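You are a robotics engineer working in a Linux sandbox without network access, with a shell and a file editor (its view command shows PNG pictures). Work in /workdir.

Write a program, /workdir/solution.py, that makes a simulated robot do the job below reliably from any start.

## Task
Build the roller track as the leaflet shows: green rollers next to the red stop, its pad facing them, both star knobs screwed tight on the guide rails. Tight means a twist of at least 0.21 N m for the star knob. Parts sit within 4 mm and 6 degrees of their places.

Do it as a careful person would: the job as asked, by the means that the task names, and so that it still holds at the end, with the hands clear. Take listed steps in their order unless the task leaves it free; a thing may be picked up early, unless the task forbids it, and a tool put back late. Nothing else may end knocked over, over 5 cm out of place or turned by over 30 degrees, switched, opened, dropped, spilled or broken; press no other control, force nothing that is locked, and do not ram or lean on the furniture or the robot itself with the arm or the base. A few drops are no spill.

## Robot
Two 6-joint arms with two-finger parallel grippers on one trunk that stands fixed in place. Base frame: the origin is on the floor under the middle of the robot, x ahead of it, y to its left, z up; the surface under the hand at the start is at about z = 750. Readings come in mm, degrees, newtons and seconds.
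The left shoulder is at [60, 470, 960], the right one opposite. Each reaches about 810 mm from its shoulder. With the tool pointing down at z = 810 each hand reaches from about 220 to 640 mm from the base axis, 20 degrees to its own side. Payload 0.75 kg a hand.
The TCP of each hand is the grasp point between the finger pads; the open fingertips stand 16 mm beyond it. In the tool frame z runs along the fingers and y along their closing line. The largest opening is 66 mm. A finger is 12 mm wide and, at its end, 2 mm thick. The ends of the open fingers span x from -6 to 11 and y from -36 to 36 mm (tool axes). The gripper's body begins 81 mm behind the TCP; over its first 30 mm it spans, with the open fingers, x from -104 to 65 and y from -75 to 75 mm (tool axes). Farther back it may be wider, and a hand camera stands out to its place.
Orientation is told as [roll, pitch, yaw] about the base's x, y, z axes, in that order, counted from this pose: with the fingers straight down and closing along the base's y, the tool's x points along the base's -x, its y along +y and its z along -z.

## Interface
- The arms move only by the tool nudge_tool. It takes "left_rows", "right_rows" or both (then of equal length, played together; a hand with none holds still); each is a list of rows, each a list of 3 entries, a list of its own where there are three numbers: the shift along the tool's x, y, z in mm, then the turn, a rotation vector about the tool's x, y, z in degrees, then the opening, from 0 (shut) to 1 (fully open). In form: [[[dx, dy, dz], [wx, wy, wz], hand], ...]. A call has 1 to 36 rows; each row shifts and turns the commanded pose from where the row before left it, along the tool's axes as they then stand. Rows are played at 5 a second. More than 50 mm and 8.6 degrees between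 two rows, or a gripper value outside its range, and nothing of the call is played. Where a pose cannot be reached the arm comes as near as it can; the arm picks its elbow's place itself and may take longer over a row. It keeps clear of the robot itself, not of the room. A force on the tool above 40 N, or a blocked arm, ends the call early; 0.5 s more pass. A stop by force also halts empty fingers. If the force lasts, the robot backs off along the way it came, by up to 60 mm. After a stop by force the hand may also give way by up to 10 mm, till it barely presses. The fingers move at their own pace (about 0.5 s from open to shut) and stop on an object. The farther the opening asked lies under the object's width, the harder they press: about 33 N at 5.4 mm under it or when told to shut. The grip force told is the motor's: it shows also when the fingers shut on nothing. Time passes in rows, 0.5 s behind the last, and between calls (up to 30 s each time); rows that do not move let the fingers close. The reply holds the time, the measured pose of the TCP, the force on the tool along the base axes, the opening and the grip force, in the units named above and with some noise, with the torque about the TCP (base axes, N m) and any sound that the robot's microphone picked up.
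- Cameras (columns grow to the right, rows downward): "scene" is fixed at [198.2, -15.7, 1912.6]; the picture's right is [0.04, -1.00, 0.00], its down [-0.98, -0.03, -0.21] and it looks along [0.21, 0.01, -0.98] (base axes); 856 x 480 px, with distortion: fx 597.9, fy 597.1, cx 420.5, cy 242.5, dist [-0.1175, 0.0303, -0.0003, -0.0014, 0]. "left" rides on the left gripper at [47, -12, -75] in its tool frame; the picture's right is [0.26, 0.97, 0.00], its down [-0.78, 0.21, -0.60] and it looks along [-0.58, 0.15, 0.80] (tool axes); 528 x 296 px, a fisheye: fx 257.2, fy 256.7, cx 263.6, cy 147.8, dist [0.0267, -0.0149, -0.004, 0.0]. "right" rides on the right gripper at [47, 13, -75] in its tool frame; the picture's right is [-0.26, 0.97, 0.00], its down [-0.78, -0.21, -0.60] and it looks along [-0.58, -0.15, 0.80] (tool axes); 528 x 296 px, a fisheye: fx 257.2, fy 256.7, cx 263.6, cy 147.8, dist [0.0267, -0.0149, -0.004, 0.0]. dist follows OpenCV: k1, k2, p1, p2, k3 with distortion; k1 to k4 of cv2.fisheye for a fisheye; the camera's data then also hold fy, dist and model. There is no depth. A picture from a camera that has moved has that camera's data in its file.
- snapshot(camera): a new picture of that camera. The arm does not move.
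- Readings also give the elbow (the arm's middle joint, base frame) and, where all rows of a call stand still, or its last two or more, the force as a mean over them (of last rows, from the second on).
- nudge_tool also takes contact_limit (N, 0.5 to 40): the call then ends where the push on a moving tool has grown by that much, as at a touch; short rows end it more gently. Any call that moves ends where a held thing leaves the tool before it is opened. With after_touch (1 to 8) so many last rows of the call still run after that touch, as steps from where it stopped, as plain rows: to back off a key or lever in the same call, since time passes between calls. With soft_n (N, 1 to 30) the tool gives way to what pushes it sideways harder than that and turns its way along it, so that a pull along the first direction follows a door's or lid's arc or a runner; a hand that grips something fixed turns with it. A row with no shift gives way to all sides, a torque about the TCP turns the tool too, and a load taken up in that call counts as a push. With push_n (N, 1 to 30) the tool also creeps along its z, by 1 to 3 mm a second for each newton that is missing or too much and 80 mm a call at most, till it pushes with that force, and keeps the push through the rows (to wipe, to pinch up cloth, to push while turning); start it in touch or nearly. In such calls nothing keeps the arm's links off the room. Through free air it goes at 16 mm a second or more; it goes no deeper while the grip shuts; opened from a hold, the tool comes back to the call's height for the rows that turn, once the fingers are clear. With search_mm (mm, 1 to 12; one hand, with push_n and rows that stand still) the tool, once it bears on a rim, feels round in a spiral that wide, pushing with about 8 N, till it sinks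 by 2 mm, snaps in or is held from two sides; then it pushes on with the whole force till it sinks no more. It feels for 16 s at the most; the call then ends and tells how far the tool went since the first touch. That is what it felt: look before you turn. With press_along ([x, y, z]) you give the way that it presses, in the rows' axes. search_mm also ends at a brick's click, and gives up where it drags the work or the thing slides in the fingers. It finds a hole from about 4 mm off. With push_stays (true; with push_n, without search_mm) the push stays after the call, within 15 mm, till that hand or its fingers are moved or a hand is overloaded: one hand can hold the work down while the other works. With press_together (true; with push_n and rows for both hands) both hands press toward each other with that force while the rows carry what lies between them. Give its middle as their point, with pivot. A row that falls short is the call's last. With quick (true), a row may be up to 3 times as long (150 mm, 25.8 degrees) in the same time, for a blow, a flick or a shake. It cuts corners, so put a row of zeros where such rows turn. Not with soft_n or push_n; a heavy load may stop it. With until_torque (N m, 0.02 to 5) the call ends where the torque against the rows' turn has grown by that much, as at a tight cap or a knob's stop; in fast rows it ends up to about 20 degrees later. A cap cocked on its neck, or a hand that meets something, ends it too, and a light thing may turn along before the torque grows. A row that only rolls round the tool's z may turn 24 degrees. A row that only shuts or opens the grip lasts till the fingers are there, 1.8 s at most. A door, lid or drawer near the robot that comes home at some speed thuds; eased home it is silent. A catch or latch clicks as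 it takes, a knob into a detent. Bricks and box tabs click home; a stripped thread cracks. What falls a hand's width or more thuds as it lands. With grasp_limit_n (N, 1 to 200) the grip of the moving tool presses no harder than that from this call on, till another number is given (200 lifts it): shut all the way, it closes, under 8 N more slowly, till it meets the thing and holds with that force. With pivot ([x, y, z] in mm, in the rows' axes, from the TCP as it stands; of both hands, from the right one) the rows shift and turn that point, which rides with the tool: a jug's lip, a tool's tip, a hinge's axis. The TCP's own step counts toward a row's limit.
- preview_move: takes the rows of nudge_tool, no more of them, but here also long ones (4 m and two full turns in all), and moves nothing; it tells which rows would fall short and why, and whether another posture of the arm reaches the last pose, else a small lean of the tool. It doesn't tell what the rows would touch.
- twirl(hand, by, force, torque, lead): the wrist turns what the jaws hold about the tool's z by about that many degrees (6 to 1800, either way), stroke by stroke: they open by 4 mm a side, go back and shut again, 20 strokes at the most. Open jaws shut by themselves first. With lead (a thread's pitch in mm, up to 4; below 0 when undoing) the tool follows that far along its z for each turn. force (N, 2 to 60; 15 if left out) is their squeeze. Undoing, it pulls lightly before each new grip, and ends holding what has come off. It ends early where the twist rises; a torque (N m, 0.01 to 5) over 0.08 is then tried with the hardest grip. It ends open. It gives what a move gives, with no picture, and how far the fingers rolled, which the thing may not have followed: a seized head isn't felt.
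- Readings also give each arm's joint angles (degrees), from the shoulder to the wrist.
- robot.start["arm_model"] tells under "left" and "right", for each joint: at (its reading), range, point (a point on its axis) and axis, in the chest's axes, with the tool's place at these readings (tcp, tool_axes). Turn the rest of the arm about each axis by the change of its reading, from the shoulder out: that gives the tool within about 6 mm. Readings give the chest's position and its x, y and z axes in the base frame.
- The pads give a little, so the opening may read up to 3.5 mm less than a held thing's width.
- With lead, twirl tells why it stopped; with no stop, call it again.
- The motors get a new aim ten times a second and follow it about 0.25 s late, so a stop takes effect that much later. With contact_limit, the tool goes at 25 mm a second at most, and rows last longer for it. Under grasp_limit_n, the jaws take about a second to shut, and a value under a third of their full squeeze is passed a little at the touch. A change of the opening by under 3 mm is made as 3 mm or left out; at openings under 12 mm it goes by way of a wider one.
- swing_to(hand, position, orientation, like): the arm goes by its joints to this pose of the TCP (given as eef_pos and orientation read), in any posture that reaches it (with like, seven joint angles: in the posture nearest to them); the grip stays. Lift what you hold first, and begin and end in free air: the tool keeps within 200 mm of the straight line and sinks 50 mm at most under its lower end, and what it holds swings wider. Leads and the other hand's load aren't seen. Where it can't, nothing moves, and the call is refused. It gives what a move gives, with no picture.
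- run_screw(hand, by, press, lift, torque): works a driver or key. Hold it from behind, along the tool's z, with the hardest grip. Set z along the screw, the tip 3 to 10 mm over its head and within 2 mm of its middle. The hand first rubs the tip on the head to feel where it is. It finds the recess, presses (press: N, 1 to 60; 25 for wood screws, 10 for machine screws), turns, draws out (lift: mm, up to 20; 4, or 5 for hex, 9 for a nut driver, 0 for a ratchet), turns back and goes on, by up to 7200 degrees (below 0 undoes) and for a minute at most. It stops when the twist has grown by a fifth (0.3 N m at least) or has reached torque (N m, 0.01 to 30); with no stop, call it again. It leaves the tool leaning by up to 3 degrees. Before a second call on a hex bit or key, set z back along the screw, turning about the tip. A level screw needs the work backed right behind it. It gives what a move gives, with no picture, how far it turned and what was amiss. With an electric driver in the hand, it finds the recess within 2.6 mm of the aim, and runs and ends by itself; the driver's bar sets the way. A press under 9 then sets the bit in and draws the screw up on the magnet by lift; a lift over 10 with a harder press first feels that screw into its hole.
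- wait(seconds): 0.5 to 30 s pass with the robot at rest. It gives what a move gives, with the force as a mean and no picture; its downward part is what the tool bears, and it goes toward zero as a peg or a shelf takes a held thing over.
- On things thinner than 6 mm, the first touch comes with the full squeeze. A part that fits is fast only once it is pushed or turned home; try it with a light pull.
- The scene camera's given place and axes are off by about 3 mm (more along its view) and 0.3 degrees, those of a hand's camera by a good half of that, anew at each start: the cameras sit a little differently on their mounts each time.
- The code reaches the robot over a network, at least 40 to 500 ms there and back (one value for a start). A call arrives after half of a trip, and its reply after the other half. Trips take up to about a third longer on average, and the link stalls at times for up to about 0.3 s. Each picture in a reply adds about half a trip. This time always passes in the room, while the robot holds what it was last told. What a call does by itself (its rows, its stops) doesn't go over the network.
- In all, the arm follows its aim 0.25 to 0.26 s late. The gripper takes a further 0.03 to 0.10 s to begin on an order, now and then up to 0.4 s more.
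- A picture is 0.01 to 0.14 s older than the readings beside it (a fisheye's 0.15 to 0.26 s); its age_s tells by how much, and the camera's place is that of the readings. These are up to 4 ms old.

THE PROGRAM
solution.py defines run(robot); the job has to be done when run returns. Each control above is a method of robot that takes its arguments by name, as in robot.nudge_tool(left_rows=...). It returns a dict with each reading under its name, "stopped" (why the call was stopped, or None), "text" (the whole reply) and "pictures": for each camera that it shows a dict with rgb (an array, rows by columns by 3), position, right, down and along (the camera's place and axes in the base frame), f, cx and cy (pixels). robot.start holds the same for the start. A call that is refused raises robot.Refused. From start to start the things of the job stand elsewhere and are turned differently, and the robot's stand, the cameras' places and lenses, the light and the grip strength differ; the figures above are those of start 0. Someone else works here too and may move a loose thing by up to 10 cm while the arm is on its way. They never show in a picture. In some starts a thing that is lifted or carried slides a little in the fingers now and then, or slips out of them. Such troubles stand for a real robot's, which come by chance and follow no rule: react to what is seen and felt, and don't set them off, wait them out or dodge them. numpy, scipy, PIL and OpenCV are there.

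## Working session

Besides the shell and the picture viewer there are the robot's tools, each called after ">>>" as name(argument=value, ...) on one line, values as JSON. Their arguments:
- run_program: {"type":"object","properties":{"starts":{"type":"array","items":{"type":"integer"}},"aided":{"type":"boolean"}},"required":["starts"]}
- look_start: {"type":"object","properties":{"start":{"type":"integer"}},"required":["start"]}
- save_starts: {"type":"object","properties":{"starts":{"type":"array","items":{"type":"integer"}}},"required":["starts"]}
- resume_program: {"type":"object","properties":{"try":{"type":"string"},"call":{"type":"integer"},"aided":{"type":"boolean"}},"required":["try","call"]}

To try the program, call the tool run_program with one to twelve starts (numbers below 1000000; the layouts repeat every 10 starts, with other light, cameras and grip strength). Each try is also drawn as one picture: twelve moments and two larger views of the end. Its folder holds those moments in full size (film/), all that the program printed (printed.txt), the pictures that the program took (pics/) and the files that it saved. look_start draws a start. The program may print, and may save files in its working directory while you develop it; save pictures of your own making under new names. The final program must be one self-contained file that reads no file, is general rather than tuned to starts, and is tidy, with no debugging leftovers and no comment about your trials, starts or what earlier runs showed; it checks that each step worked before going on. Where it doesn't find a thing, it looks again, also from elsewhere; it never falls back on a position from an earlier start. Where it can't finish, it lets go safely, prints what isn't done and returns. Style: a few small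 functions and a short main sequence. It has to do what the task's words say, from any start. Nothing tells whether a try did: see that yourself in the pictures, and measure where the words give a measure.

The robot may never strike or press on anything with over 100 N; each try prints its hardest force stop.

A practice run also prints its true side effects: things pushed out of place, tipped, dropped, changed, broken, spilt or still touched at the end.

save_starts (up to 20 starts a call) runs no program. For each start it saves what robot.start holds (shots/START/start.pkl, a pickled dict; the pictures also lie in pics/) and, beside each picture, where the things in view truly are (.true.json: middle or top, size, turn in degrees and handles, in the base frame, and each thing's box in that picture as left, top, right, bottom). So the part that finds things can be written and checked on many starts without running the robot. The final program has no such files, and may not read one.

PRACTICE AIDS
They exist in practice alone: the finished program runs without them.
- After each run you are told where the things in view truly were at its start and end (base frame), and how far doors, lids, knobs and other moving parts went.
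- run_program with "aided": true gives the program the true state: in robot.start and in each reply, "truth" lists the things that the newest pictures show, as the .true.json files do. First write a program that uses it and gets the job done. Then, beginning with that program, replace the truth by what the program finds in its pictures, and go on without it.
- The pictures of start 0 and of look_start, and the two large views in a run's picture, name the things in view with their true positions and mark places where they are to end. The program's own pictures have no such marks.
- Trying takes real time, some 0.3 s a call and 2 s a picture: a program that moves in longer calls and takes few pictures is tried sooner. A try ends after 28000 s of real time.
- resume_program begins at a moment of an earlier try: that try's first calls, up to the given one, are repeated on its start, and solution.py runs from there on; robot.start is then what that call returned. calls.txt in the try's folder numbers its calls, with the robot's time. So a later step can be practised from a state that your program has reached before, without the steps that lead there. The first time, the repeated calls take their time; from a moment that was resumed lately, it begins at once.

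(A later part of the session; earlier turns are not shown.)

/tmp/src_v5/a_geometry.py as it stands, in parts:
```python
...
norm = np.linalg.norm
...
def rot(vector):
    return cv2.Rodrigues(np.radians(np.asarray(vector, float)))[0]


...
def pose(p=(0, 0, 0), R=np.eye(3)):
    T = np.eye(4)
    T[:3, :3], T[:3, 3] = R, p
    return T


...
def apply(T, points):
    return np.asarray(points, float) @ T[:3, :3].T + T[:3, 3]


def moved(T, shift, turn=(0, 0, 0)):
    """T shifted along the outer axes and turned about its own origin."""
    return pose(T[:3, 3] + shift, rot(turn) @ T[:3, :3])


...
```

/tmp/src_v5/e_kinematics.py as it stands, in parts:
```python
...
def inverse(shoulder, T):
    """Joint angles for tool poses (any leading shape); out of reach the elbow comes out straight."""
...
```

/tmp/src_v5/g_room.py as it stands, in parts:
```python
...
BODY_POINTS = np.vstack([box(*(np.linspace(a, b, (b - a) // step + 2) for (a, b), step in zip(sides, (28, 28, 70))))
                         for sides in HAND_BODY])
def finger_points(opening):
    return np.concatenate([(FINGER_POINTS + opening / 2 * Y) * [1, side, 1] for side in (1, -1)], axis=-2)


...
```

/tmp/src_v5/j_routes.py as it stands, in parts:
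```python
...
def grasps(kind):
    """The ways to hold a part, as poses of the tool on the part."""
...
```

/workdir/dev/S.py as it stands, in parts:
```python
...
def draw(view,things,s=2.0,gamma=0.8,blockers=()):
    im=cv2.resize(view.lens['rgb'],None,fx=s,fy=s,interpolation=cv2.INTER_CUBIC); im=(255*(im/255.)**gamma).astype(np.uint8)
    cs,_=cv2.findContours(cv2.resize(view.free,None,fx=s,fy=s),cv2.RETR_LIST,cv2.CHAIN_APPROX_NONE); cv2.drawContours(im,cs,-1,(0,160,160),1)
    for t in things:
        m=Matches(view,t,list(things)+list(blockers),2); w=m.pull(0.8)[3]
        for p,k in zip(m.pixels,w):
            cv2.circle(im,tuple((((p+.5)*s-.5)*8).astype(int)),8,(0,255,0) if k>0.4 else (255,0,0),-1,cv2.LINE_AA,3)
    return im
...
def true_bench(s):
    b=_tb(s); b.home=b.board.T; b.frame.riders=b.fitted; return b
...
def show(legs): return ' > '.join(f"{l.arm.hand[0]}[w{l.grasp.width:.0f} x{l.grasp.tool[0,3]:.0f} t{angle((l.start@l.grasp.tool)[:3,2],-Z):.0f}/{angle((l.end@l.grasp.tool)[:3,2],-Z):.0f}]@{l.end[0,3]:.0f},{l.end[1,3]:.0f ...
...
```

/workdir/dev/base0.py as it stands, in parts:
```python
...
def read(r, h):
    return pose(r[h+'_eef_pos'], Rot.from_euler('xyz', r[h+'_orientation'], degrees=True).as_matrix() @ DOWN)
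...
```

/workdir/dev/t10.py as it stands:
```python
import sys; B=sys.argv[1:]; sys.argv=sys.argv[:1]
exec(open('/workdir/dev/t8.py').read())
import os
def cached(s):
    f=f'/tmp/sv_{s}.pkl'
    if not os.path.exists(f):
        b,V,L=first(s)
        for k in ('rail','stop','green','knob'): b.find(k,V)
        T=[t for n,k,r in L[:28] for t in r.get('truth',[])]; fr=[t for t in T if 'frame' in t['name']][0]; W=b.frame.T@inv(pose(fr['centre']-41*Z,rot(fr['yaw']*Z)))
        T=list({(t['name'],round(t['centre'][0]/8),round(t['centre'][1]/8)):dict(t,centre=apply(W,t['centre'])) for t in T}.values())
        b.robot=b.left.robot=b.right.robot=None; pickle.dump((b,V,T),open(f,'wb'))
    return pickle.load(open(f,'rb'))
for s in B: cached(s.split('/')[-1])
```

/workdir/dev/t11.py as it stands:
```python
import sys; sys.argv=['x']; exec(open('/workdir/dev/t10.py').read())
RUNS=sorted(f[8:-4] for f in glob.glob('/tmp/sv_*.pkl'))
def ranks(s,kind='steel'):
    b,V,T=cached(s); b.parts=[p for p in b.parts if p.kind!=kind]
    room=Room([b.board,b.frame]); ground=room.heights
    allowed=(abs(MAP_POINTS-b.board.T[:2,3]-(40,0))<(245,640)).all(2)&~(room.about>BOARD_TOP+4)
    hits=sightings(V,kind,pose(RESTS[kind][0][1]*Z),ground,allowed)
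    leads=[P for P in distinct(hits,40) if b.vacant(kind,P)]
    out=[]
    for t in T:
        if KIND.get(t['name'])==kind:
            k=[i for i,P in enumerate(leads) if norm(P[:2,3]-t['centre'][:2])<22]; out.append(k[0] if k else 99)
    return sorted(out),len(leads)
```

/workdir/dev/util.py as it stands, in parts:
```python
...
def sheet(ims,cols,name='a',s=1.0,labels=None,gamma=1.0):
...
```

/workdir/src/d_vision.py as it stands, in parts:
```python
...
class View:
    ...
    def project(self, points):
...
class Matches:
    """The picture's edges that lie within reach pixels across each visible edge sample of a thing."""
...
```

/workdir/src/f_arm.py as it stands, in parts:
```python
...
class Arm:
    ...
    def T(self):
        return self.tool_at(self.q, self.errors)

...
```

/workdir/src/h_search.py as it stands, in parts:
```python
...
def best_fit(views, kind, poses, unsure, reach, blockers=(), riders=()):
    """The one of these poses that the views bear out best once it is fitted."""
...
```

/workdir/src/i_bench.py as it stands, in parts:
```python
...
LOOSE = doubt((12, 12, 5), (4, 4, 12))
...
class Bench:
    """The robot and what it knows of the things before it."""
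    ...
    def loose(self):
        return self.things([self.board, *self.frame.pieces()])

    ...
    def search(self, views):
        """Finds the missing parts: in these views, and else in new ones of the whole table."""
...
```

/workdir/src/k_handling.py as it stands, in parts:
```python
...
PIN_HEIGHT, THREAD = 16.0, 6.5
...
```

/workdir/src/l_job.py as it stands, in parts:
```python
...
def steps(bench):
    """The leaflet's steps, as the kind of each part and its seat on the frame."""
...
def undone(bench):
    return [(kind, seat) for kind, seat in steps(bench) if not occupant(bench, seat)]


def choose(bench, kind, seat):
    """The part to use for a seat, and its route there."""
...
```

>>> run_program(starts=[70,71,72,73,74,75,76,77,78,79,84,87], aided=true)

```text
start 70: the program ran to its end; ended at 1229 s after 585 calls; force stops 0; side effects: none; picture: runs/019_start70/film.png
truly, at the start (base frame, mm): blue track frame middle [425.0, -20.0, 803.0], turned -90.0 degrees; steel roller middle [365.0, 244.0, 777.0], turned -90.0 degrees; steel roller middle [365.0, 374.0, 777.0], turned -90.0 degrees; steel roller middle [525.0, 245.0, 777.0], turned -90.0 degrees; steel roller middle [499.0, 428.0, 777.0], turned 12.0 degrees; green brake roller middle [365.0, 309.0, 777.0], turned -90.0 degrees; green brake roller middle [525.0, 310.0, 777.0], turned -90.0 degrees; red end stop middle [538.0, -445.0, 792.0], turned -60.0 degrees; yellow guide rail middle [445.0, -256.0, 772.0], turned -180.0 degrees; yellow guide rail middle [445.0, -322.0, 772.0], turned -180.0 degrees; star knob middle [325.0, -410.0, 775.0], turned 90.0 degrees; star knob middle [331.0, -489.0, 766.0], turned -6.0 degrees; roller track board middle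 [445.0, -20.0, 762.0], turned -90.0 degrees
truly, at the end (base frame, mm): blue track frame middle [407.0, -24.0, 803.0], turned -91.0 degrees; steel roller middle [409.0, -31.0, 805.0], turned -91.0 degrees; steel roller middle [410.0, 73.0, 805.0], turned 89.0 degrees; steel roller middle [409.0, 22.0, 805.0], turned -91.0 degrees; steel roller middle [410.0, 126.0, 805.0], turned 89.0 degrees; green brake roller middle [406.0, -134.0, 805.0], turned 89.0 degrees; green brake roller middle [408.0, -82.0, 805.0], turned -90.0 degrees; red end stop middle [407.0, -177.0, 822.0], turned -91.0 degrees; yellow guide rail middle [327.0, -23.0, 822.0], turned -91.0 degrees; yellow guide rail middle [488.0, -24.0, 822.0], turned -91.0 degrees; star knob middle [487.0, 5.0, 845.0], turned -35.0 degrees; star knob middle [328.0, 7.0, 845.0], turned 93.0 degrees
truly, parts that move: middle left locker door turns from 0 (shut) to 100 (open) degrees: 0 at the start, 0 to 0 on the way, 0 at the end

start 71: the program ran to its end; ended at 1328 s after 684 calls; force stops 0; side effects: none; picture: runs/019_start71/film.png
truly, at the start (base frame, mm): blue track frame middle [521.0, 4.0, 803.0], turned 81.0 degrees; steel roller middle [465.0, 244.0, 777.0], turned -90.0 degrees; steel roller middle [471.0, 571.0, 765.0], turned -114.0 degrees; steel roller middle [625.0, 245.0, 777.0], turned -90.0 degrees; steel roller middle [549.0, 491.0, 765.0], turned -53.0 degrees; green brake roller middle [465.0, 309.0, 777.0], turned -90.0 degrees; green brake roller middle [625.0, 310.0, 777.0], turned -90.0 degrees; red end stop middle [628.0, -478.0, 780.0], turned -95.0 degrees; yellow guide rail middle [545.0, -256.0, 772.0], turned -180.0 degrees; yellow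 guide rail middle [545.0, -322.0, 772.0], turned -180.0 degrees; star knob middle [460.0, -373.0, 775.0], turned 1.0 degrees; star knob middle [485.0, -446.0, 775.0], turned 0.0 degrees; roller track board middle [545.0, -20.0, 762.0], turned -90.0 degrees
truly, at the end (base frame, mm): blue track frame middle [505.0, 6.0, 803.0], turned 81.0 degrees; steel roller middle [481.0, -142.0, 805.0], turned 81.0 degrees; steel roller middle [508.0, 12.0, 805.0], turned 81.0 degrees; steel roller middle [491.0, -90.0, 805.0], turned 81.0 degrees; steel roller middle [499.0, -40.0, 805.0], turned -99.0 degrees; green brake roller middle [516.0, 63.0, 805.0], turned -100.0 degrees; green brake roller middle [525.0, 114.0, 805.0], turned -100.0 degrees; red end stop middle [536.0, 154.0, 821.0], turned 81.0 degrees; yellow guide rail middle [427.0, 20.0, 822.0], turned 81.0 degrees; yellow guide rail middle [584.0, -8.0, 822.0], turned 81.0 degrees; star knob middle [579.0, -37.0, 845.0], turned -108.0 degrees; star knob middle [421.0, -10.0, 845.0], turned -56.0 degrees

start 72: the program did not end by itself; ended at 824 s after 426 calls; force stops 0; side effects: none; picture: runs/019_start72/film.png
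truly, at the start (base frame, mm): blue track frame middle [442.0, 42.0, 803.0], turned -55.0 degrees; steel roller middle [365.0, 294.0, 777.0], turned -90.0 degrees; steel roller middle [368.0, 483.0, 776.0], turned 150.0 degrees; steel roller middle [525.0, 295.0, 777.0], turned -90.0 degrees; steel roller middle [525.0, 425.0, 777.0], turned -90.0 degrees; green brake roller middle [365.0, 359.0, 777.0], turned -90.0 degrees; green brake roller middle [525.0, 360.0, 777.0], turned -90.0 degrees; red end stop middle [526.0, -476.0, 766.0], turned 90.0 degrees; yellow guide rail middle [445.0, -206.0, 772.0], turned -180.0 degrees; yellow guide rail middle [445.0, -272.0, 772.0], turned -180.0 degrees; star knob middle [321.0, -472.0, 763.0], turned 51.0 degrees; star knob middle [374.0, -325.0, 775.0], turned 147.0 degrees; roller track board middle [445.0, 30.0, 762.0], turned -90.0 degrees
truly, at the end (base frame, mm): blue track frame middle [442.0, 42.0, 803.0], turned -55.0 degrees; steel roller middle [445.0, 36.0, 805.0], turned -55.0 degrees; steel roller middle [355.0, 164.0, 805.0], turned 125.0 degrees; steel roller middle [416.0, 80.0, 805.0], turned 125.0 degrees; steel roller middle [385.0, 122.0, 805.0], turned -55.0 degrees; green brake roller middle [504.0, -49.0, 805.0], turned -55.0 degrees; green brake roller middle [476.0, -5.0, 805.0], turned 125.0 degrees; red end stop middle [530.0, -83.0, 822.0], turned -55.0 degrees; yellow guide rail middle [376.0, -5.0, 822.0], turned -55.0 degrees; yellow guide rail middle [509.0, 88.0, 822.0], turned -55.0 degrees; star knob middle [321.0, -472.0, 763.0], turned 51.0 degrees; star knob middle [490.0, 112.0, 845.0], turned 109.0 degrees; roller track board middle [445.0, 29.0, 762.0], turned -90.0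 degrees; leaflet middle [772.0, 82.0, 883.0], turned -85.0 degrees
truly, parts that move: bottom left locker door turns from 0 (shut) to 100 (open) degrees: 0 at the start, 0 to 0 on the way, 0 at the end; middle left locker door turns from 0 (shut) to 100 (open) degrees: 0 at the start, 0 to 0 on the way, 0 at the end

start 73: the program ran to its end; ended at 1391 s after 658 calls; force stops 0; side effects: none; picture: runs/019_start73/film.png
truly, at the start (base frame, mm): blue track frame middle [561.0, 34.0, 803.0], turned 79.0 degrees; steel roller middle [465.0, 294.0, 777.0], turned -90.0 degrees; steel roller middle [504.0, 478.0, 777.0], turned -89.0 degrees; steel roller middle [625.0, 295.0, 777.0], turned -90.0 degrees; steel roller middle [693.0, 469.0, 777.0], turned 3.0 degrees; green brake roller middle [465.0, 359.0, 777.0], turned -90.0 degrees; green brake roller middle [625.0, 360.0, 777.0], turned -90.0 degrees; red end stop middle [700.0, -321.0, 792.0], turned -89.0 degrees; yellow guide rail middle [545.0, -206.0, 772.0], turned -180.0 degrees; yellow guide rail middle [545.0, -272.0, 772.0], turned -180.0 degrees; star knob middle [432.0, -392.0, 775.0], turned 126.0 degrees; star knob middle [493.0, -330.0, 775.0], turned 3.0 degrees; roller track board middle [545.0, 30.0, 762.0], turned -90.0 degrees
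truly, at the end (base frame, mm): blue track frame middle [543.0, 34.0, 803.0], turned 79.0 degrees; steel roller middle [513.0, -113.0, 805.0], turned -101.0 degrees; steel roller middle [535.0, -11.0, 805.0], turned -101.0 degrees; steel roller middle [525.0, -62.0, 805.0], turned 79.0 degrees; steel roller middle [546.0, 40.0, 805.0], turned 79.0 degrees; green brake roller middle [555.0, 90.0, 805.0], turned -101.0 degrees; green brake roller middle [563.0, 142.0, 805.0], turned -101.0 degrees; red end stop middle [572.0, 183.0, 822.0], turned 79.0 degrees; yellow guide rail middle [465.0, 50.0, 822.0], turned 79.0 degrees; yellow guide rail middle [622.0, 19.0, 822.0], turned 79.0 degrees; star knob middle [459.0, 20.0, 845.0], turned -109.0 degrees; star knob middle [616.0, -11.0, 845.0], turned -111.0 degrees

start 74: the program ran to its end; ended at 586 s after 242 calls; force stops 0; side effects: none; picture: runs/019_start74/film.png
truly, at the start (base frame, mm): blue track frame middle [474.0, -40.0, 803.0], turned -89.0 degrees; steel roller middle [365.0, 244.0, 777.0], turned -90.0 degrees; steel roller middle [466.0, 522.0, 765.0], turned 59.0 degrees; steel roller middle [525.0, 244.0, 777.0], turned -90.0 degrees; steel roller middle [569.0, 561.0, 765.0], turned -73.0 degrees; green brake roller middle [365.0, 309.0, 777.0], turned -90.0 degrees; green brake roller middle [525.0, 309.0, 777.0], turned -90.0 degrees; red end stop middle [562.0, -516.0, 760.0], turned 98.0 degrees; yellow guide rail middle [445.0, -256.0, 772.0], turned -180.0 degrees; yellow guide rail middle [445.0, -322.0, 772.0], turned -180.0 degrees; star knob middle [275.0, -362.0, 775.0], turned 2.0 degrees; star knob middle [366.0, -432.0, 775.0], turned -128.0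 degrees; roller track board middle [445.0, -20.0, 762.0], turned -90.0 degrees
truly, at the end (base frame, mm): blue track frame middle [474.0, -40.0, 803.0], turned -89.0 degrees; steel roller middle [476.0, -46.0, 805.0], turned 91.0 degrees; steel roller middle [474.0, 58.0, 805.0], turned -89.0 degrees; steel roller middle [475.0, 5.0, 805.0], turned -89.0 degrees; steel roller middle [569.0, 561.0, 765.0], turned -73.0 degrees; green brake roller middle [365.0, 309.0, 777.0], turned -90.0 degrees; green brake roller middle [525.0, 309.0, 777.0], turned -90.0 degrees; red end stop middle [562.0, -516.0, 760.0], turned 98.0 degrees; yellow guide rail middle [445.0, -256.0, 772.0], turned -180.0 degrees; yellow guide rail middle [445.0, -322.0, 772.0], turned -180.0 degrees; star knob middle [275.0, -362.0, 775.0], turned 2.0 degrees; star knob middle [366.0, -432.0, 775.0], turned -128.0 degrees

start 75: the program ran to its end; ended at 1051 s after 478 calls; force stops 0; side effects: none; picture: runs/019_start75/film.png
truly, at the start (base frame, mm): blue track frame middle [425.0, -20.0, 803.0], turned -90.0 degrees; steel roller middle [291.0, 149.0, 777.0], turned -1.0 degrees; steel roller middle [365.0, 374.0, 777.0], turned -90.0 degrees; steel roller middle [525.0, 244.0, 777.0], turned -90.0 degrees; steel roller middle [525.0, 374.0, 777.0], turned -90.0 degrees; green brake roller middle [365.0, 309.0, 777.0], turned -90.0 degrees; green brake roller middle [525.0, 309.0, 777.0], turned -90.0 degrees; red end stop middle [605.0, -397.0, 792.0], turned 66.0 degrees; yellow guide rail middle [445.0, -256.0, 772.0], turned -180.0 degrees; yellow guide rail middle [445.0, -322.0, 772.0], turned -180.0 degrees; star knob middle [318.0, -444.0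, 775.0], turned 165.0 degrees; star knob middle [393.0, -383.0, 775.0], turned 24.0 degrees; roller track board middle [445.0, -20.0, 762.0], turned -90.0 degrees
truly, at the end (base frame, mm): blue track frame middle [407.0, -24.0, 803.0], turned -91.0 degrees; steel roller middle [409.0, -30.0, 805.0], turned 89.0 degrees; steel roller middle [408.0, 74.0, 805.0], turned 89.0 degrees; steel roller middle [409.0, 23.0, 805.0], turned -91.0 degrees; steel roller middle [411.0, 126.0, 805.0], turned -91.0 degrees; green brake roller middle [406.0, -133.0, 805.0], turned 89.0 degrees; green brake roller middle [408.0, -82.0, 805.0], turned -91.0 degrees; red end stop middle [404.0, -176.0, 822.0], turned -91.0 degrees; yellow guide rail middle [327.0, -23.0, 822.0], turned -90.0 degrees; yellow guide rail middle [488.0, -24.0, 822.0], turned -91.0 degrees; star knob middle [328.0, 7.0, 845.0], turned 74.0 degrees; star knob middle [488.0, 5.0, 845.0], turned -86.0 degrees
truly, parts that move: middle left locker door turns from 0 (shut) to 100 (open) degrees: 0 at the start, 0 to 0 on the way, 0 at the end

start 76: the program ran to its end; ended at 1083 s after 506 calls; force stops 0; side effects: none; picture: runs/019_start76/film.png
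truly, at the start (base frame, mm): blue track frame middle [425.0, 30.0, 803.0], turned -90.0 degrees; steel roller middle [365.0, 294.0, 777.0], turned -90.0 degrees; steel roller middle [373.0, 564.0, 765.0], turned 97.0 degrees; steel roller middle [525.0, 295.0, 777.0], turned -90.0 degrees; steel roller middle [525.0, 425.0, 777.0], turned -90.0 degrees; green brake roller middle [365.0, 359.0, 777.0], turned -90.0 degrees; green brake roller middle [525.0, 360.0, 777.0], turned -90.0 degrees; red end stop middle [596.0, -413.0, 792.0], turned -172.0 degrees; yellow guide rail middle [445.0, -206.0, 772.0], turned -180.0 degrees; yellow guide rail middle [445.0, -272.0, 772.0], turned -180.0 degrees; star knob middle [305.0, -401.0, 775.0], turned -161.0 degrees; star knob middle [399.0, -321.0, 775.0], turned -83.0 degrees; roller track board middle [445.0, 30.0, 762.0], turned -90.0 degrees
truly, at the end (base frame, mm): blue track frame middle [411.0, 25.0, 803.0], turned -90.0 degrees; steel roller middle [410.0, 19.0, 805.0], turned -90.0 degrees; steel roller middle [412.0, 175.0, 805.0], turned 90.0 degrees; steel roller middle [412.0, 71.0, 805.0], turned -90.0 degrees; steel roller middle [410.0, 123.0, 805.0], turned -90.0 degrees; green brake roller middle [411.0, -85.0, 805.0], turned 90.0 degrees; green brake roller middle [412.0, -33.0, 805.0], turned -90.0 degrees; red end stop middle [412.0, -127.0, 822.0], turned -90.0 degrees; yellow guide rail middle [331.0, 25.0, 822.0], turned -90.0 degrees; yellow guide rail middle [490.0, 24.0, 822.0], turned -90.0 degrees; star knob middle [331.0, 55.0, 845.0], turned 154.0 degrees; star knob middle [491.0, 55.0, 845.0], turned 89.0 degrees
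truly, parts that move: middle left locker door turns from 0 (shut) to 100 (open) degrees: 0 at the start, 0 to 0 on the way, 0 at the end

start 77: the program ran to its end; ended at 1002 s after 497 calls; force stops 0; side effects: none; picture: runs/019_start77/film.png
truly, at the start (base frame, mm): blue track frame middle [425.0, -20.0, 803.0], turned -90.0 degrees; steel roller middle [365.0, 244.0, 777.0], turned -90.0 degrees; steel roller middle [365.0, 374.0, 777.0], turned -90.0 degrees; steel roller middle [596.0, 159.0, 777.0], turned 173.0 degrees; steel roller middle [525.0, 374.0, 777.0], turned -90.0 degrees; green brake roller middle [365.0, 309.0, 777.0], turned -90.0 degrees; green brake roller middle [525.0, 310.0, 777.0], turned -90.0 degrees; red end stop middle [515.0, -401.0, 792.0], turned -90.0 degrees; yellow guide rail middle [445.0, -256.0, 772.0], turned -180.0 degrees; yellow guide rail middle [445.0, -322.0, 772.0], turned -180.0 degrees; star knob middle [268.0, -465.0, 775.0], turned 146.0 degrees; star knob middle [335.0, -392.0, 775.0], turned 92.0 degrees; roller track board middle [445.0, -20.0, 762.0], turned -90.0 degrees
truly, at the end (base frame, mm): blue track frame middle [409.0, -23.0, 803.0], turned -91.0 degrees; steel roller middle [409.0, -29.0, 805.0], turned -91.0 degrees; steel roller middle [411.0, 75.0, 805.0], turned 89.0 degrees; steel roller middle [411.0, 23.0, 805.0], turned 89.0 degrees; steel roller middle [411.0, 127.0, 805.0], turned -91.0 degrees; green brake roller middle [408.0, -133.0, 805.0], turned 89.0 degrees; green brake roller middle [409.0, -81.0, 805.0], turned -91.0 degrees; red end stop middle [408.0, -175.0, 822.0], turned -91.0 degrees; yellow guide rail middle [328.0, -22.0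, 822.0], turned -91.0 degrees; yellow guide rail middle [489.0, -25.0, 822.0], turned -91.0 degrees; star knob middle [329.0, 8.0, 845.0], turned 34.0 degrees; star knob middle [489.0, 5.0, 845.0], turned -105.0 degrees
truly, parts that move: middle left locker door turns from 0 (shut) to 100 (open) degrees: 0 at the start, 0 to 0 on the way, 0 at the end

start 78: the program ran to its end; ended at 1100 s after 543 calls; force stops 0; side effects: none; picture: runs/019_start78/film.png
truly, at the start (base frame, mm): blue track frame middle [487.0, 64.0, 803.0], turned 87.0 degrees; steel roller middle [365.0, 294.0, 777.0], turned -90.0 degrees; steel roller middle [405.0, 587.0, 765.0], turned -125.0 degrees; steel roller middle [525.0, 295.0, 777.0], turned -90.0 degrees; steel roller middle [575.0, 585.0, 765.0], turned -125.0 degrees; green brake roller middle [365.0, 359.0, 777.0], turned -90.0 degrees; green brake roller middle [525.0, 360.0, 777.0], turned -90.0 degrees; red end stop middle [461.0, -436.0, 780.0], turned -81.0 degrees; yellow guide rail middle [445.0, -206.0, 772.0], turned -180.0 degrees; yellow guide rail middle [445.0, -272.0, 772.0], turned -180.0 degrees; star knob middle [357.0, -491.0, 763.0], turned 107.0 degrees; star knob middle [379.0, -344.0, 775.0], turned -126.0 degrees; roller track board middle [445.0, 30.0, 762.0], turned -90.0 degrees
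truly, at the end (base frame, mm): blue track frame middle [470.0, 62.0, 803.0], turned 87.0 degrees; steel roller middle [463.0, -88.0, 805.0], turned 87.0 degrees; steel roller middle [469.0, 16.0, 805.0], turned 87.0 degrees; steel roller middle [466.0, -36.0, 805.0], turned -93.0 degrees; steel roller middle [472.0, 68.0, 805.0], turned -93.0 degrees; green brake roller middle [475.0, 120.0, 805.0], turned 87.0 degrees; green brake roller middle [477.0, 172.0, 805.0], turned -93.0 degrees; red end stop middle [480.0, 214.0, 822.0], turned 87.0 degrees; yellow guide rail middle [391.0, 68.0, 822.0], turned 87.0 degrees; yellow guide rail middle [551.0, 58.0, 822.0], turned 87.0 degrees; star knob middle [389.0, 37.0, 845.0], turned -34.0 degrees; star knob middle [548.0, 28.0, 845.0], turned 17.0 degrees
truly, parts that move: bottom left locker door turns from 0 (shut) to 100 (open) degrees: 0 at the start, 0 to 0 on the way, 0 at the end; middle left locker door turns from 0 (shut) to 100 (open) degrees: 0 at the start, 0 to 0 on the way, 0 at the end

start 79: the program ran to its end; ended at 1087 s after 540 calls; force stops 0; side effects: none; picture: runs/019_start79/film.png
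truly, at the start (base frame, mm): blue track frame middle [404.0, -24.0, 803.0], turned 80.0 degrees; steel roller middle [365.0, 244.0, 777.0], turned -90.0 degrees; steel roller middle [326.0, 512.0, 765.0], turned -91.0 degrees; steel roller middle [525.0, 244.0, 777.0], turned -90.0 degrees; steel roller middle [595.0, 441.0, 775.0], turned 9.0 degrees; green brake roller middle [365.0, 309.0, 777.0], turned -90.0 degrees; green brake roller middle [520.0, 344.0, 777.0], turned 3.0 degrees; red end stop middle [527.0, -456.0, 792.0], turned -56.0 degrees; yellow guide rail middle [445.0, -256.0, 772.0], turned -180.0 degrees; yellow guide rail middle [445.0, -322.0, 772.0], turned -180.0 degrees; star knob middle [288.0, -467.0, 775.0], turned 64.0 degrees; star knob middle [409.0, -479.0, 763.0], turned -53.0 degrees; roller track board middle [445.0, -20.0, 762.0], turned -90.0 degrees
truly, at the end (base frame, mm): blue track frame middle [386.0, -26.0, 803.0], turned 79.0 degrees; steel roller middle [360.0, -174.0, 805.0], turned 79.0 degrees; steel roller middle [388.0, -20.0, 805.0], turned 79.0 degrees; steel roller middle [369.0, -123.0, 805.0], turned -101.0 degrees; steel roller middle [379.0, -71.0, 805.0], turned 79.0 degrees; green brake roller middle [397.0, 31.0, 805.0], turned 80.0 degrees; green brake roller middle [406.0, 82.0, 805.0], turned 80.0 degrees; red end stop middle [415.0, 123.0, 822.0], turned 80.0 degrees; yellow guide rail middle [465.0, -40.0, 822.0], turned 79.0 degrees; yellow guide rail middle [308.0, -11.0, 822.0], turned 79.0 degrees; star knob middle [459.0, -70.0, 845.0], turned 87.0 degrees; star knob middle [302.0, -41.0, 845.0], turned -105.0 degrees
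truly, parts that move: middle left locker door turns from 0 (shut) to 100 (open) degrees: 0 at the start, 0 to 0 on the way, 0 at the end

start 84: the program ran to its end; ended at 1468 s after 670 calls; force stops 0; side effects: none; picture: runs/019_start84/film.png
truly, at the start (base frame, mm): blue track frame middle [474.0, -40.0, 803.0], turned -89.0 degrees; steel roller middle [365.0, 244.0, 777.0], turned -90.0 degrees; steel roller middle [466.0, 523.0, 765.0], turned 59.0 degrees; steel roller middle [525.0, 245.0, 777.0], turned -90.0 degrees; steel roller middle [569.0, 561.0, 765.0], turned -73.0 degrees; green brake roller middle [365.0, 309.0, 777.0], turned -90.0 degrees; green brake roller middle [525.0, 310.0, 777.0], turned -90.0 degrees; red end stop middle [562.0, -515.0, 760.0], turned 98.0 degrees; yellow guide rail middle [445.0, -256.0, 772.0], turned -180.0 degrees; yellow guide rail middle [445.0, -322.0, 772.0], turned -180.0 degrees; star knob middle [275.0, -362.0, 775.0], turned 2.0 degrees; star knob middle [366.0, -432.0, 775.0], turned -128.0 degrees; roller track board middle [445.0, -20.0, 762.0], turned -90.0 degrees
truly, at the end (base frame, mm): blue track frame middle [454.0, -50.0, 803.0], turned -90.0 degrees; steel roller middle [455.0, -56.0, 805.0], turned 90.0 degrees; steel roller middle [455.0, 48.0, 805.0], turned -90.0 degrees; steel roller middle [455.0, -4.0, 805.0], turned -90.0 degrees; steel roller middle [453.0, 101.0, 805.0], turned -90.0 degrees; green brake roller middle [455.0, -108.0, 805.0], turned -90.0 degrees; green brake roller middle [456.0, -159.0, 805.0], turned 90.0 degrees; red end stop middle [457.0, -202.0, 822.0], turned -90.0 degrees; yellow guide rail middle [533.0, -50.0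, 822.0], turned -90.0 degrees; yellow guide rail middle [374.0, -51.0, 822.0], turned -90.0 degrees; star knob middle [534.0, -19.0, 845.0], turned 91.0 degrees; star knob middle [374.0, -20.0, 845.0], turned -147.0 degrees
truly, parts that move: middle left locker door turns from 0 (shut) to 100 (open) degrees: 0 at the start, 0 to 0 on the way, 0 at the end; bottom left locker door turns from 0 (shut) to 100 (open) degrees: 0 at the start, 0 to 0 on the way, 0 at the end

start 87: the program ran to its end; ended at 1286 s after 556 calls; force stops 0; side effects: none; picture: runs/019_start87/film.png
truly, at the start (base frame, mm): blue track frame middle [425.0, -20.0, 803.0], turned -90.0 degrees; steel roller middle [365.0, 244.0, 777.0], turned -90.0 degrees; steel roller middle [365.0, 374.0, 777.0], turned -90.0 degrees; steel roller middle [596.0, 159.0, 777.0], turned 173.0 degrees; steel roller middle [525.0, 374.0, 777.0], turned -90.0 degrees; green brake roller middle [365.0, 309.0, 777.0], turned -90.0 degrees; green brake roller middle [525.0, 310.0, 777.0], turned -90.0 degrees; red end stop middle [515.0, -401.0, 792.0], turned -90.0 degrees; yellow guide rail middle [445.0, -256.0, 772.0], turned -180.0 degrees; yellow guide rail middle [445.0, -322.0, 772.0], turned -180.0 degrees; star knob middle [268.0, -465.0, 775.0], turned 146.0 degrees; star knob middle [335.0, -392.0, 775.0], turned 92.0 degrees; roller track board middle [445.0, -20.0, 762.0], turned -90.0 degrees
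truly, at the end (base frame, mm): blue track frame middle [410.0, -21.0, 803.0], turned -91.0 degrees; steel roller middle [411.0, -26.0, 805.0], turned -91.0 degrees; steel roller middle [412.0, 26.0, 805.0], turned 89.0 degrees; steel roller middle [414.0, 129.0, 805.0], turned 89.0 degrees; steel roller middle [411.0, 77.0, 805.0], turned -91.0 degrees; green brake roller middle [410.0, -130.0, 805.0], turned 89.0 degrees; green brake roller middle [411.0, -79.0, 805.0], turned -91.0 degrees; red end stop middle [410.0, -173.0, 822.0], turned -91.0 degrees; yellow guide rail middle [331.0, -19.0, 822.0], turned -91.0 degrees; yellow guide rail middle [491.0, -22.0, 822.0], turned -91.0 degrees; star knob middle [331.0, 10.0, 845.0], turned 99.0 degrees; star knob middle [491.0, 8.0, 845.0], turned -102.0 degrees
```

```bash
cd /workdir/runs; ls 019_start72; tail -c 600 019_start72/printed.txt; tail -3 019_start72/calls.txt | cut -c1-300; for d in 019_*; do echo $d; grep -E "SNAG|Trace|Error" $d/notes.txt | cut -c1-70 | tr '\n' ';'; echo; done; tail -22 019_start74/notes.txt | cut -c1-170
```

```text
calls.txt
film
film.png
pics
printed.txt
solution.py
424 821.4 s nudge_tool
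425 822.5 s nudge_tool
426 823.9 s nudge_tool
019_start70
44 SNAG stopped in row 5 (left hand): the held thing left the tool; th;136 SNAG the part is not plainly in its place;253 SNAG knob;266 SNAG knob;295 SNAG knob;
019_start71
30 SNAG steel;62 SNAG stop;90 SNAG steel;152 SNAG steel;
019_start72

019_start73
80 SNAG steel;137 SNAG steel;185 SNAG stopped in row 4 (left hand): the held thing left the tool; t;
019_start74
127 SNAG the part is not plainly in its place;167 SNAG ();175 SNAG right hand out of reach, approached as far as the arm can;178 SNAG right hand out of reach, approached as far as the arm can;181 SNAG right hand out of reach, approached as far as the arm can;184 SNAG right hand out of reach, approached as far as the arm can;187 SNAG right hand out of reach, approached as far as the arm can;190 SNAG right hand out of reach, approached as far as the arm can;193 SNAG right hand out of reach, approached as far as the arm can;196 SNAG right hand out of reach, approached as far as the arm can;199 SNAG right hand out of reach, approached as far as the arm can;202 SNAG right hand out of reach, approached as far as the arm can;205 SNAG right hand out of reach, approached as far as the arm can;208 SNAG right hand out of reach, approached as far as the arm can;211 SNAG right hand out of reach, approached as far as the arm can;214 SNAG right hand out of reach, approached as far as the arm can;217 SNAG right hand out of reach, approached as far as the arm can;220 SNAG right hand out of reach, approached as far as the arm can;223 SNAG right hand out of reach, approached as far as the arm can;226 SNAG right hand out of reach, approached as far as the arm can;229 SNAG right hand out of reach, approached as far as the arm can;232 SNAG right hand out of reach, approached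 as far as the arm can;235 SNAG right hand out of reach, approached as far as the arm can;238 SNAG right hand out of reach, approached as far as the arm can;241 SNAG right hand out of reach, approached as far as the arm can;
019_start75
75 SNAG the part is not plainly in its place;
019_start76
315 SNAG knob;
019_start77
107 SNAG the part is not plainly in its place;
019_start78
406 SNAG knob;
019_start79
252 SNAG knob;
019_start84
123 SNAG the part does not lie in the fingers as it should;154 SNAG stopped in row 20 (left hand): the held thing left the tool; ;315 SNAG the end stop is the other way up;341 SNAG stop;
019_start87
99 SNAG steel;183 SNAG the part has turned in the fingers;335 SNAG stopped in row 4 (right hand): the held thing left the tool; ;
187 SNAG right hand out of reach, approached as far as the arm can
190 SNAG right hand out of reach, approached as far as the arm can
193 SNAG right hand out of reach, approached as far as the arm can
196 SNAG right hand out of reach, approached as far as the arm can
199 SNAG right hand out of reach, approached as far as the arm can
202 SNAG right hand out of reach, approached as far as the arm can
205 SNAG right hand out of reach, approached as far as the arm can
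208 SNAG right hand out of reach, approached as far as the arm can
211 SNAG right hand out of reach, approached as far as the arm can
214 SNAG right hand out of reach, approached as far as the arm can
217 SNAG right hand out of reach, approached as far as the arm can
220 SNAG right hand out of reach, approached as far as the arm can
223 SNAG right hand out of reach, approached as far as the arm can
226 SNAG right hand out of reach, approached as far as the arm can
229 SNAG right hand out of reach, approached as far as the arm can
232 SNAG right hand out of reach, approached as far as the arm can
235 SNAG right hand out of reach, approached as far as the arm can
238 SNAG right hand out of reach, approached as far as the arm can
241 SNAG right hand out of reach, approached as far as the arm can
241 UNDONE ['steel', 'green', 'green', 'stop', 'rail', 'rail', 'knob', 'knob']
242 END 585.60
242 MARK 3grep: 019_start72/notes.txt: No such file or directory
```

```bash
cd /workdir/dev; free -m; cat /sys/fs/cgroup/memory.max /sys/fs/cgroup/memory.events 2>/dev/null; ./py <<'E'
import resource
b=true_bench(2); 
for kind,seat in steps(b)[:10]:
    p=min((p for p in b.loose() if p.kind==kind),key=lambda p:-p.T[2,3]); b.fitted[p]=seat
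kind,seat=undone(b)[0]; print(resource.getrusage(0).ru_maxrss/1e3,len(grasps('knob')),len(BODY_POINTS))
t=time.time(); p,legs=choose(b,kind,moved(seat,THREAD*Z)); print(time.time()-t,show(legs),resource.getrusage(0).ru_maxrss/1e3)
E
./nt 019_start74 0 176 130 | grep -v -E "look|load|hover|MARK|down|closed|at grasp" | cut -c1-110 | head -90
```

```text
               total        used        free      shared  buff/cache   available
Mem:            3984         285        3743          13         158        3699
Swap:              0           0           0
125.82 216 132
6.266592979431152 r[w33 x0 t30/61]@400,0^ > l[w30 x-2 t79/15]@359,21 1316.92
30 survey 0.93 0.77
61 ['steel']
61 choose steel 7.47 1
61 leg left steel 30 [362 247 779.] [471 -44 804.]
84 placed [ 1.2 0.6 0.4 0 0 0 ]
84 choose steel 6.71 1
84 leg left steel 30 [522 248 777.] [470 9 805.]
106 placed [ 1.3 -2.3 0.9 0 -0.5 0.1]
106 choose steel 10.71 1
106 leg left steel 30 [462 526 768.] [470 61 805.]
127 placed [0 0 0 0 0 0.]
127 SNAG the part is not plainly in its place
137 again board [ 0.9 -0.8 0 0 0 -0.1] 0.98
137 again frame [ 0.1 0.6 0 0 0 -0.1] 0.77
137 confirm steel [ 2.3 0.6 0.6 0 -1.6 1.3] 0.70 69
137 confirm steel [ 2.4 0 0.5 0.1 -1.4 1 ] 0.67 124
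137 confirm steel [ 2.1 0.2 0.8 0 -1.2 0.5] 0.66 176
137 cand steel [567 567 759.] 0.63 22
137 cand steel [488 591 771.] 0.53 26
137 cand steel [598 11 785.] 0.30 45
137 cand steel [625 587 760.] 0.37 25
137 cand steel [676 88 757.] 0.34 76
137 cand steel [555 577 760.] 0.44 23
137 cand steel [516 571 760.] 0.25 21
137 cand steel [595 100 767.] 0.42 45
137 cand steel [496 639 766.] 0.62 21
137 cand steel [ 600 -145 777.] 0.15 27
137 cand steel [ 618 -233 771.] 0.08 35
137 cand steel [ 611 -189 770.] 0.05 14
137 cand steel [ 597 -255 782.] 0.14 15
137 cand steel [ 285 -641 772.] 0.24 17
137 cand steel [468 21 817.] 0.47 132
137 cand steel [468 -34 815.] 0.57 68
137 cand steel [ 469 -191 794.] 0.44 25
137 cand steel [466 70 836.] 0.45 194
137 cand steel [505 0 833.] 0.33 118
137 cand steel [ 495 -162 777.] 0.15 36
137 cand steel [575 86 772.] 0.34 44
137 cand steel [496 86 835.] 0.23 155
137 cand steel [466 106 796.] 0.30 85
137 cand steel [487 -46 832.] 0.28 82
137 cand steel [ 384 -180 774.] 0.43 27
137 cand steel [480 -69 790.] 0.45 19
137 cand steel [ 523 -162 844.] 0.31 49
137 cand steel [516 24 844.] 0.29 140
167 again board [ 0.2 -0.3 0 0 0 -0.1] 0.92
167 again frame [ 0.1 -0.8 0 0 0 0 ] 0.78
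167 cand steel [561 576 765.] 0.56 86
167 cand steel [490 594 760.] 0.43 92
167 cand steel [553 572 770.] 0.37 84
167 cand steel [677 91 763.] 0.33 114
167 cand steel [616 577 771.] 0.24 87
167 cand steel [513 572 770.] 0.25 86
167 cand steel [607 -2 769.] 0.19 57
167 cand steel [ 593 -154 773.] 0.20 62
167 cand steel [ 602 -203 759.] 0.11 59
167 cand steel [593 -78 771.] 0.09 49
167 cand steel [595 70 771.] 0.11 74
167 cand steel [ 607 -120 772.] 0.19 56
167 cand steel [487 627 767.] 0.31 84
167 cand steel [613 -58 770.] 0.22 64
167 cand steel [469 16 818.] 0.45 181
167 cand steel [507 84 821.] 0.27 173
167 cand steel [497 2 837.] 0.32 198
167 cand steel [ 469 -214 787.] 0.24 102
167 cand steel [465 -28 827.] 0.42 151
167 cand steel [ 512 -184 775.] 0.24 77
167 cand steel [556 77 774.] 0.50 24
167 cand steel [463 119 797.] 0.22 140
167 cand steel [465 58 827.] 0.36 234
167 cand steel [587 102 768.] 0.46 108
167 cand steel [500 -47 830.] 0.34 172
167 cand steel [ 467 -204 783.] 0.19 142
167 cand steel [517 32 832.] 0.26 196
167 cand steel [463 85 829.] 0.34 216
167 choose steel inf 0
167 choose steel inf 0
167 SNAG ()
175 SNAG right hand out of reach, approached as far as the arm can
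```

```bash
cd /workdir/dev; ./py <<'E'
d='019_start74'; L=log(d)
for i in (171,173,175,178,241):
    n,k,r=L[i]; h='right'; p=[r for n,k,r in L[:i] if 'right_eef_pos' in r][-1]
    if h+'_rows' not in k: print(i,n,list(k)); continue
    print(d,i,[l[:300] for l in r['text'].split('\n') if 'reach' in l]); T=rd(p,h); sh=np.array([60,-470,960.])
    print('from',T[:3,3],inverse(sh,T),p[h+'_joint angles'],'left',p['left_eef_pos'])
    for row in k[h+'_rows'][:(40 if i==175 else 3)]:
        T=T@pose(row[0],rot(row[1])); print('  ',T[:3,3].round(),inverse(sh,T).round())
    print('end',rd(r,h)[:3,3],r[h+'_joint angles'])
E
```

```text
171 snapshot ['camera']
019_start74 173 []
from [ 140.3 -475.8 1014.4] [ 36.6  -53.63 140.11 -15.62 102.73 -98.93] [36.6, -53.6, 0.0, 140.0, -15.7, 102.7, -98.9] left [186.1, 472.5, 1069.1]
   [ 141. -473. 1014.] [  39.  -54.  140.  -16.  103. -104.]
   [ 141. -469. 1014.] [  41.  -54.  140.  -16.  102. -108.]
   [ 141. -466. 1014.] [  44.  -54.  140.  -16.  102. -113.]
end [ 140.  -451.2 1013.6] [54.3, -54.4, 0.0, 140.4, -16.0, 101.9, -130.5]
019_start74 175 ["right hand out of reach, approached as far as the arm can: row 8 (row 8: the arm would meet the robot's body; short by 3.0 mm and 4.0 degrees)"]
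from [ 140.  -451.2 1013.6] [  54.25  -54.47  140.46  -16.    101.9  -130.46] [54.3, -54.4, 0.0, 140.4, -16.0, 101.9, -130.5] left [186.1, 472.5, 1069.1]
   [ 130. -465. 1027.] [  48.  -57.  138.  -15.  106. -130.]
   [ 119. -478. 1023.] [  42.  -59.  140.  -14.  108. -130.]
   [ 111. -487. 1022.] [  36.  -60.  140.  -13.  110. -129.]
   [ 102. -494. 1022.] [  29.  -61.  140.  -13.  111. -129.]
   [  95. -498. 1022.] [  23.  -62.  140.  -12.  112. -129.]
   [  88. -501. 1022.] [  16.  -63.  140.  -12.  112. -129.]
   [  81. -503. 1022.] [   9.  -63.  140.  -11.  113. -129.]
   [  76. -504. 1022.] [   2.  -63.  140.  -11.  113. -128.]
   [  71. -504. 1021.] [  -4.  -63.  140.  -10.  114. -128.]
   [  68. -504. 1022.] [ -11.  -62.  140.  -10.  114. -128.]
   [  67. -504. 1024.] [ -18.  -62.  140.  -10.  113. -128.]
   [  65. -504. 1024.] [ -25.  -62.  140.   -9.  113. -128.]
   [  64. -505. 1024.] [ -32.  -61.  139.   -9.  113. -127.]
   [  64. -506. 1024.] [ -38.  -60.  139.   -8.  112. -127.]
   [  65. -508. 1024.] [ -45.  -58.  139.   -7.  112. -127.]
   [  67. -513. 1024.] [ -52.  -56.  138.   -6.  110. -126.]
   [  71. -521. 1022.] [ -58.  -53.  138.   -5.  109. -125.]
   [  77. -534. 1016.] [ -64.  -49.  138.   -4.  105. -124.]
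   [  85. -554. 1007.] [ -70.  -43.  137.   -2.  101. -123.]
   [  94. -580.  999.] [ -74.  -36.  135.    1.   97. -121.]
   [  98. -591.  964.] [ -76.  -30.  139.    2.   89. -120.]
   [ 106. -621.  948.] [ -78.  -22.  136.    4.   83. -119.]
   [ 116. -655.  941.] [ -80.  -14.  131.    7.   82. -118.]
   [ 116. -655.  941.] [ -80.  -14.  131.    7.   82. -118.]
end [  81.3 -503.7 1022.2] [6.3, -62.6, 0.0, 140.2, -11.2, 112.7, -128.4]
019_start74 178 ["right hand out of reach, approached as far as the arm can: row 1 (row 1: the arm would meet the robot's body; short by 4.0 mm and 7.0 degrees)"]
from [  80.8 -503.7 1022. ] [   6.18  -62.71  140.31  -11.18  112.8  -128.53] [6.3, -62.7, 0.0, 140.3, -11.2, 112.8, -128.4] left [186.1, 472.5, 1069.1]
   [  77. -504. 1022.] [   3.  -63.  140.  -11.  113. -125.]
   [  74. -505. 1021.] [  -1.  -63.  141.  -11.  113. -122.]
   [  71. -505. 1021.] [  -5.  -63.  141.  -11.  113. -118.]
end [  80.7 -503.7 1021.9] [6.3, -62.7, 0.0, 140.3, -11.2, 112.8, -128.4]
019_start74 241 ["right hand out of reach, approached as far as the arm can: row 1 (row 1: the arm would meet the robot's body; short by 4.0 mm and 7.0 degrees)"]
from [  72.6 -504.1 1025.6] [  -7.2   -61.4   139.44  -10.16  113.92 -116.16] [-7.3, -61.4, 0.0, 139.4, -10.2, 113.9, -116.4] left [186.1, 472.5, 1069.2]
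   [  71. -504. 1022.] [ -11.  -61.  140.  -10.  114. -112.]
   [  69. -504. 1021.] [ -14.  -61.  140.  -10.  113. -109.]
   [  68. -505. 1020.] [ -17.  -60.  140.  -10.  113. -105.]
end [  72.6 -504.1 1025.6] [-7.3, -61.4, 0.0, 139.4, -10.2, 113.9, -116.4]
```

```bash
cd /workdir/dev; ./py <<'E'
P=np.vstack([finger_points(66),BODY_POINTS]); sh=np.array([60,-470,960.])
for d,i in (('018_start64',148),('018_start67',455),('018_start67',467),('019_start74',175),('019_start74',241),('019_start74',173)):
    p=apply(rd(log(d)[i][2],'right'),P)-sh; r=norm(p[:,:2],axis=1); print(d,i,[r[p[:,2]<z].min(initial=999).round() for z in (0,25,50,75,100,150)],norm(p,axis=1).min())
exec(open('t11.py').read())
b,V,T=cached('019_start74'); NOTES.clear(); b.sweep=lambda a:[]; Bench.search(b,V); print('\n'.join(NOTES[:8]))
t=[t for t in T if 'steel' in t['name'] and t['centre'][1]>550][0]; print(t['centre'])
p=best_fit(V,'steel',[pose(t['centre'],rot((t['yaw']+90)*Z))],LOOSE,8); print(p.T[:3,3],p.support,p.samples)
W=[v for v in V if len(Matches(v,p,[],0).points)>5]; ims=[]
for v in W:
    im=draw(v,[p],4); c=(v.project(p.T[:3,3])*4).astype(int); im=np.pad(im,((200,200),(250,250),(0,0))); ims.append(im[c[1]:c[1]+400,c[0]:c[0]+500].copy())
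sheet(ims,3)
E
```

```text
018_start64 148 [np.float64(54.0), np.float64(51.0), np.float64(46.0), np.float64(44.0), np.float64(42.0), np.float64(42.0)] 53.5506938383016
018_start67 455 [np.float64(68.0), np.float64(60.0), np.float64(60.0), np.float64(54.0), np.float64(32.0), np.float64(32.0)] 60.4325899170845
018_start67 467 [np.float64(48.0), np.float64(48.0), np.float64(48.0), np.float64(46.0), np.float64(46.0), np.float64(46.0)] 48.90349575115525
019_start74 175 [np.float64(999.0), np.float64(999.0), np.float64(40.0), np.float64(40.0), np.float64(40.0), np.float64(14.0)] 55.64758128411712
019_start74 241 [np.float64(999.0), np.float64(999.0), np.float64(44.0), np.float64(43.0), np.float64(32.0), np.float64(5.0)] 60.330739712786496
019_start74 173 [np.float64(999.0), np.float64(999.0), np.float64(79.0), np.float64(71.0), np.float64(63.0), np.float64(14.0)] 91.80886443748008
  cand steel [565. 564. 766.] 0.57 60
  cand steel [522. 248. 777.] 0.81 151
  cand steel [362. 247. 779.] 0.78 86
  cand steel [596.  75. 773.] 0.23 47
  cand steel [462. 526. 768.] 0.68 74
  cand steel [530. 542. 768.] 0.37 62
  cand steel [501. 564. 771.] 0.24 62
  cand steel [626. 585. 759.] 0.20 58
[568.74 562.97 765.  ]
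[565.8  563.72 764.49] 0.5685193618177103 56Traceback (most recent call last):
  File "<stdin>", line 12, in <module>
  File "/workdir/dev/util.py", line 11, in sheet
    im=cv2.resize(np.ascontiguousarray(im),None,fx=s,fy=s,interpolation=cv2.INTER_CUBIC if s>1 else cv2.INTER_AREA)
cv2.error: OpenCV(4.12.0) /io/opencv/modules/imgproc/src/resize.cpp:4208: error: (-215:Assertion failed) !ssize.empty() in function 'resize'
```

View /workdir/v/a.png

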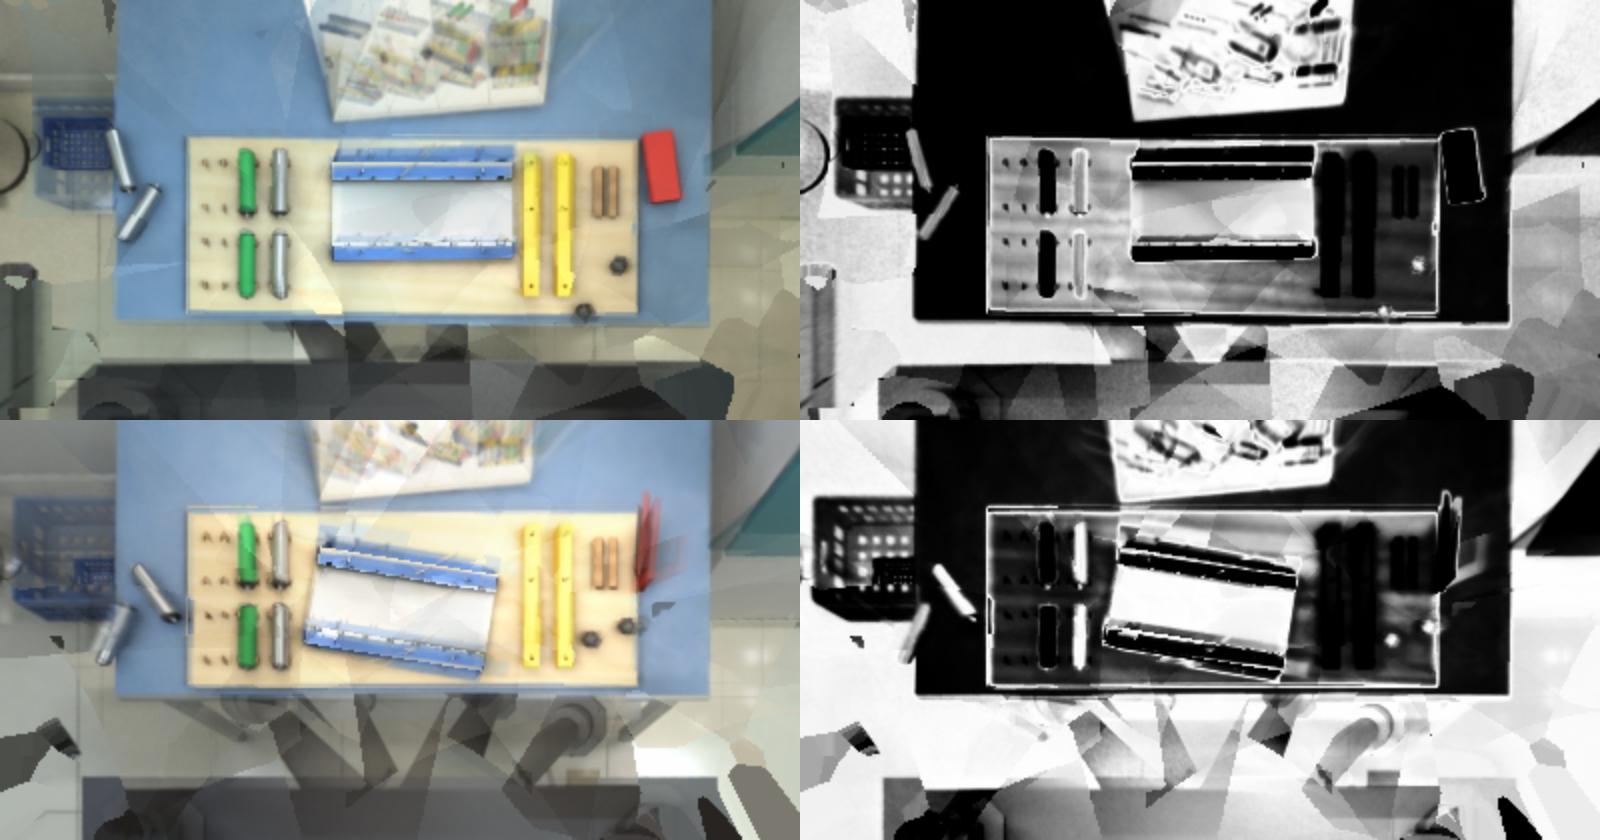

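```bash
cd /workdir/dev; cat >> S.py <<'E'
def crops(V,p,s=4,others=()):
    ims=[]
    for v in V:
        if len(Matches(v,p,[],0).points)>5:
            im=draw(v,[p],s,blockers=others); c=np.clip((v.project(p.T[:3,3])*s).astype(int),0,im.shape[1::-1]); im=np.pad(im,((200,200),(250,250),(0,0))); ims.append(im[c[1]:c[1]+400,c[0]:c[0]+500].copy())
    sheet(ims[:6],3)
E
./py <<'E'
exec(open('t11.py').read())
b,V,T=cached('019_start74')
t=[t for t in T if 'steel' in t['name'] and t['centre'][1]>550][0]; print(t['centre'])
p=best_fit(V,'steel',[pose(t['centre'],rot((t['yaw']+90)*Z))],LOOSE,8); print(p.T[:3,3],p.support,p.samples)
crops(V,p)
E
```

```text
[568.74 562.97 765.  ]
[565.79 563.71 764.52] 0.5679069212895849 56
```

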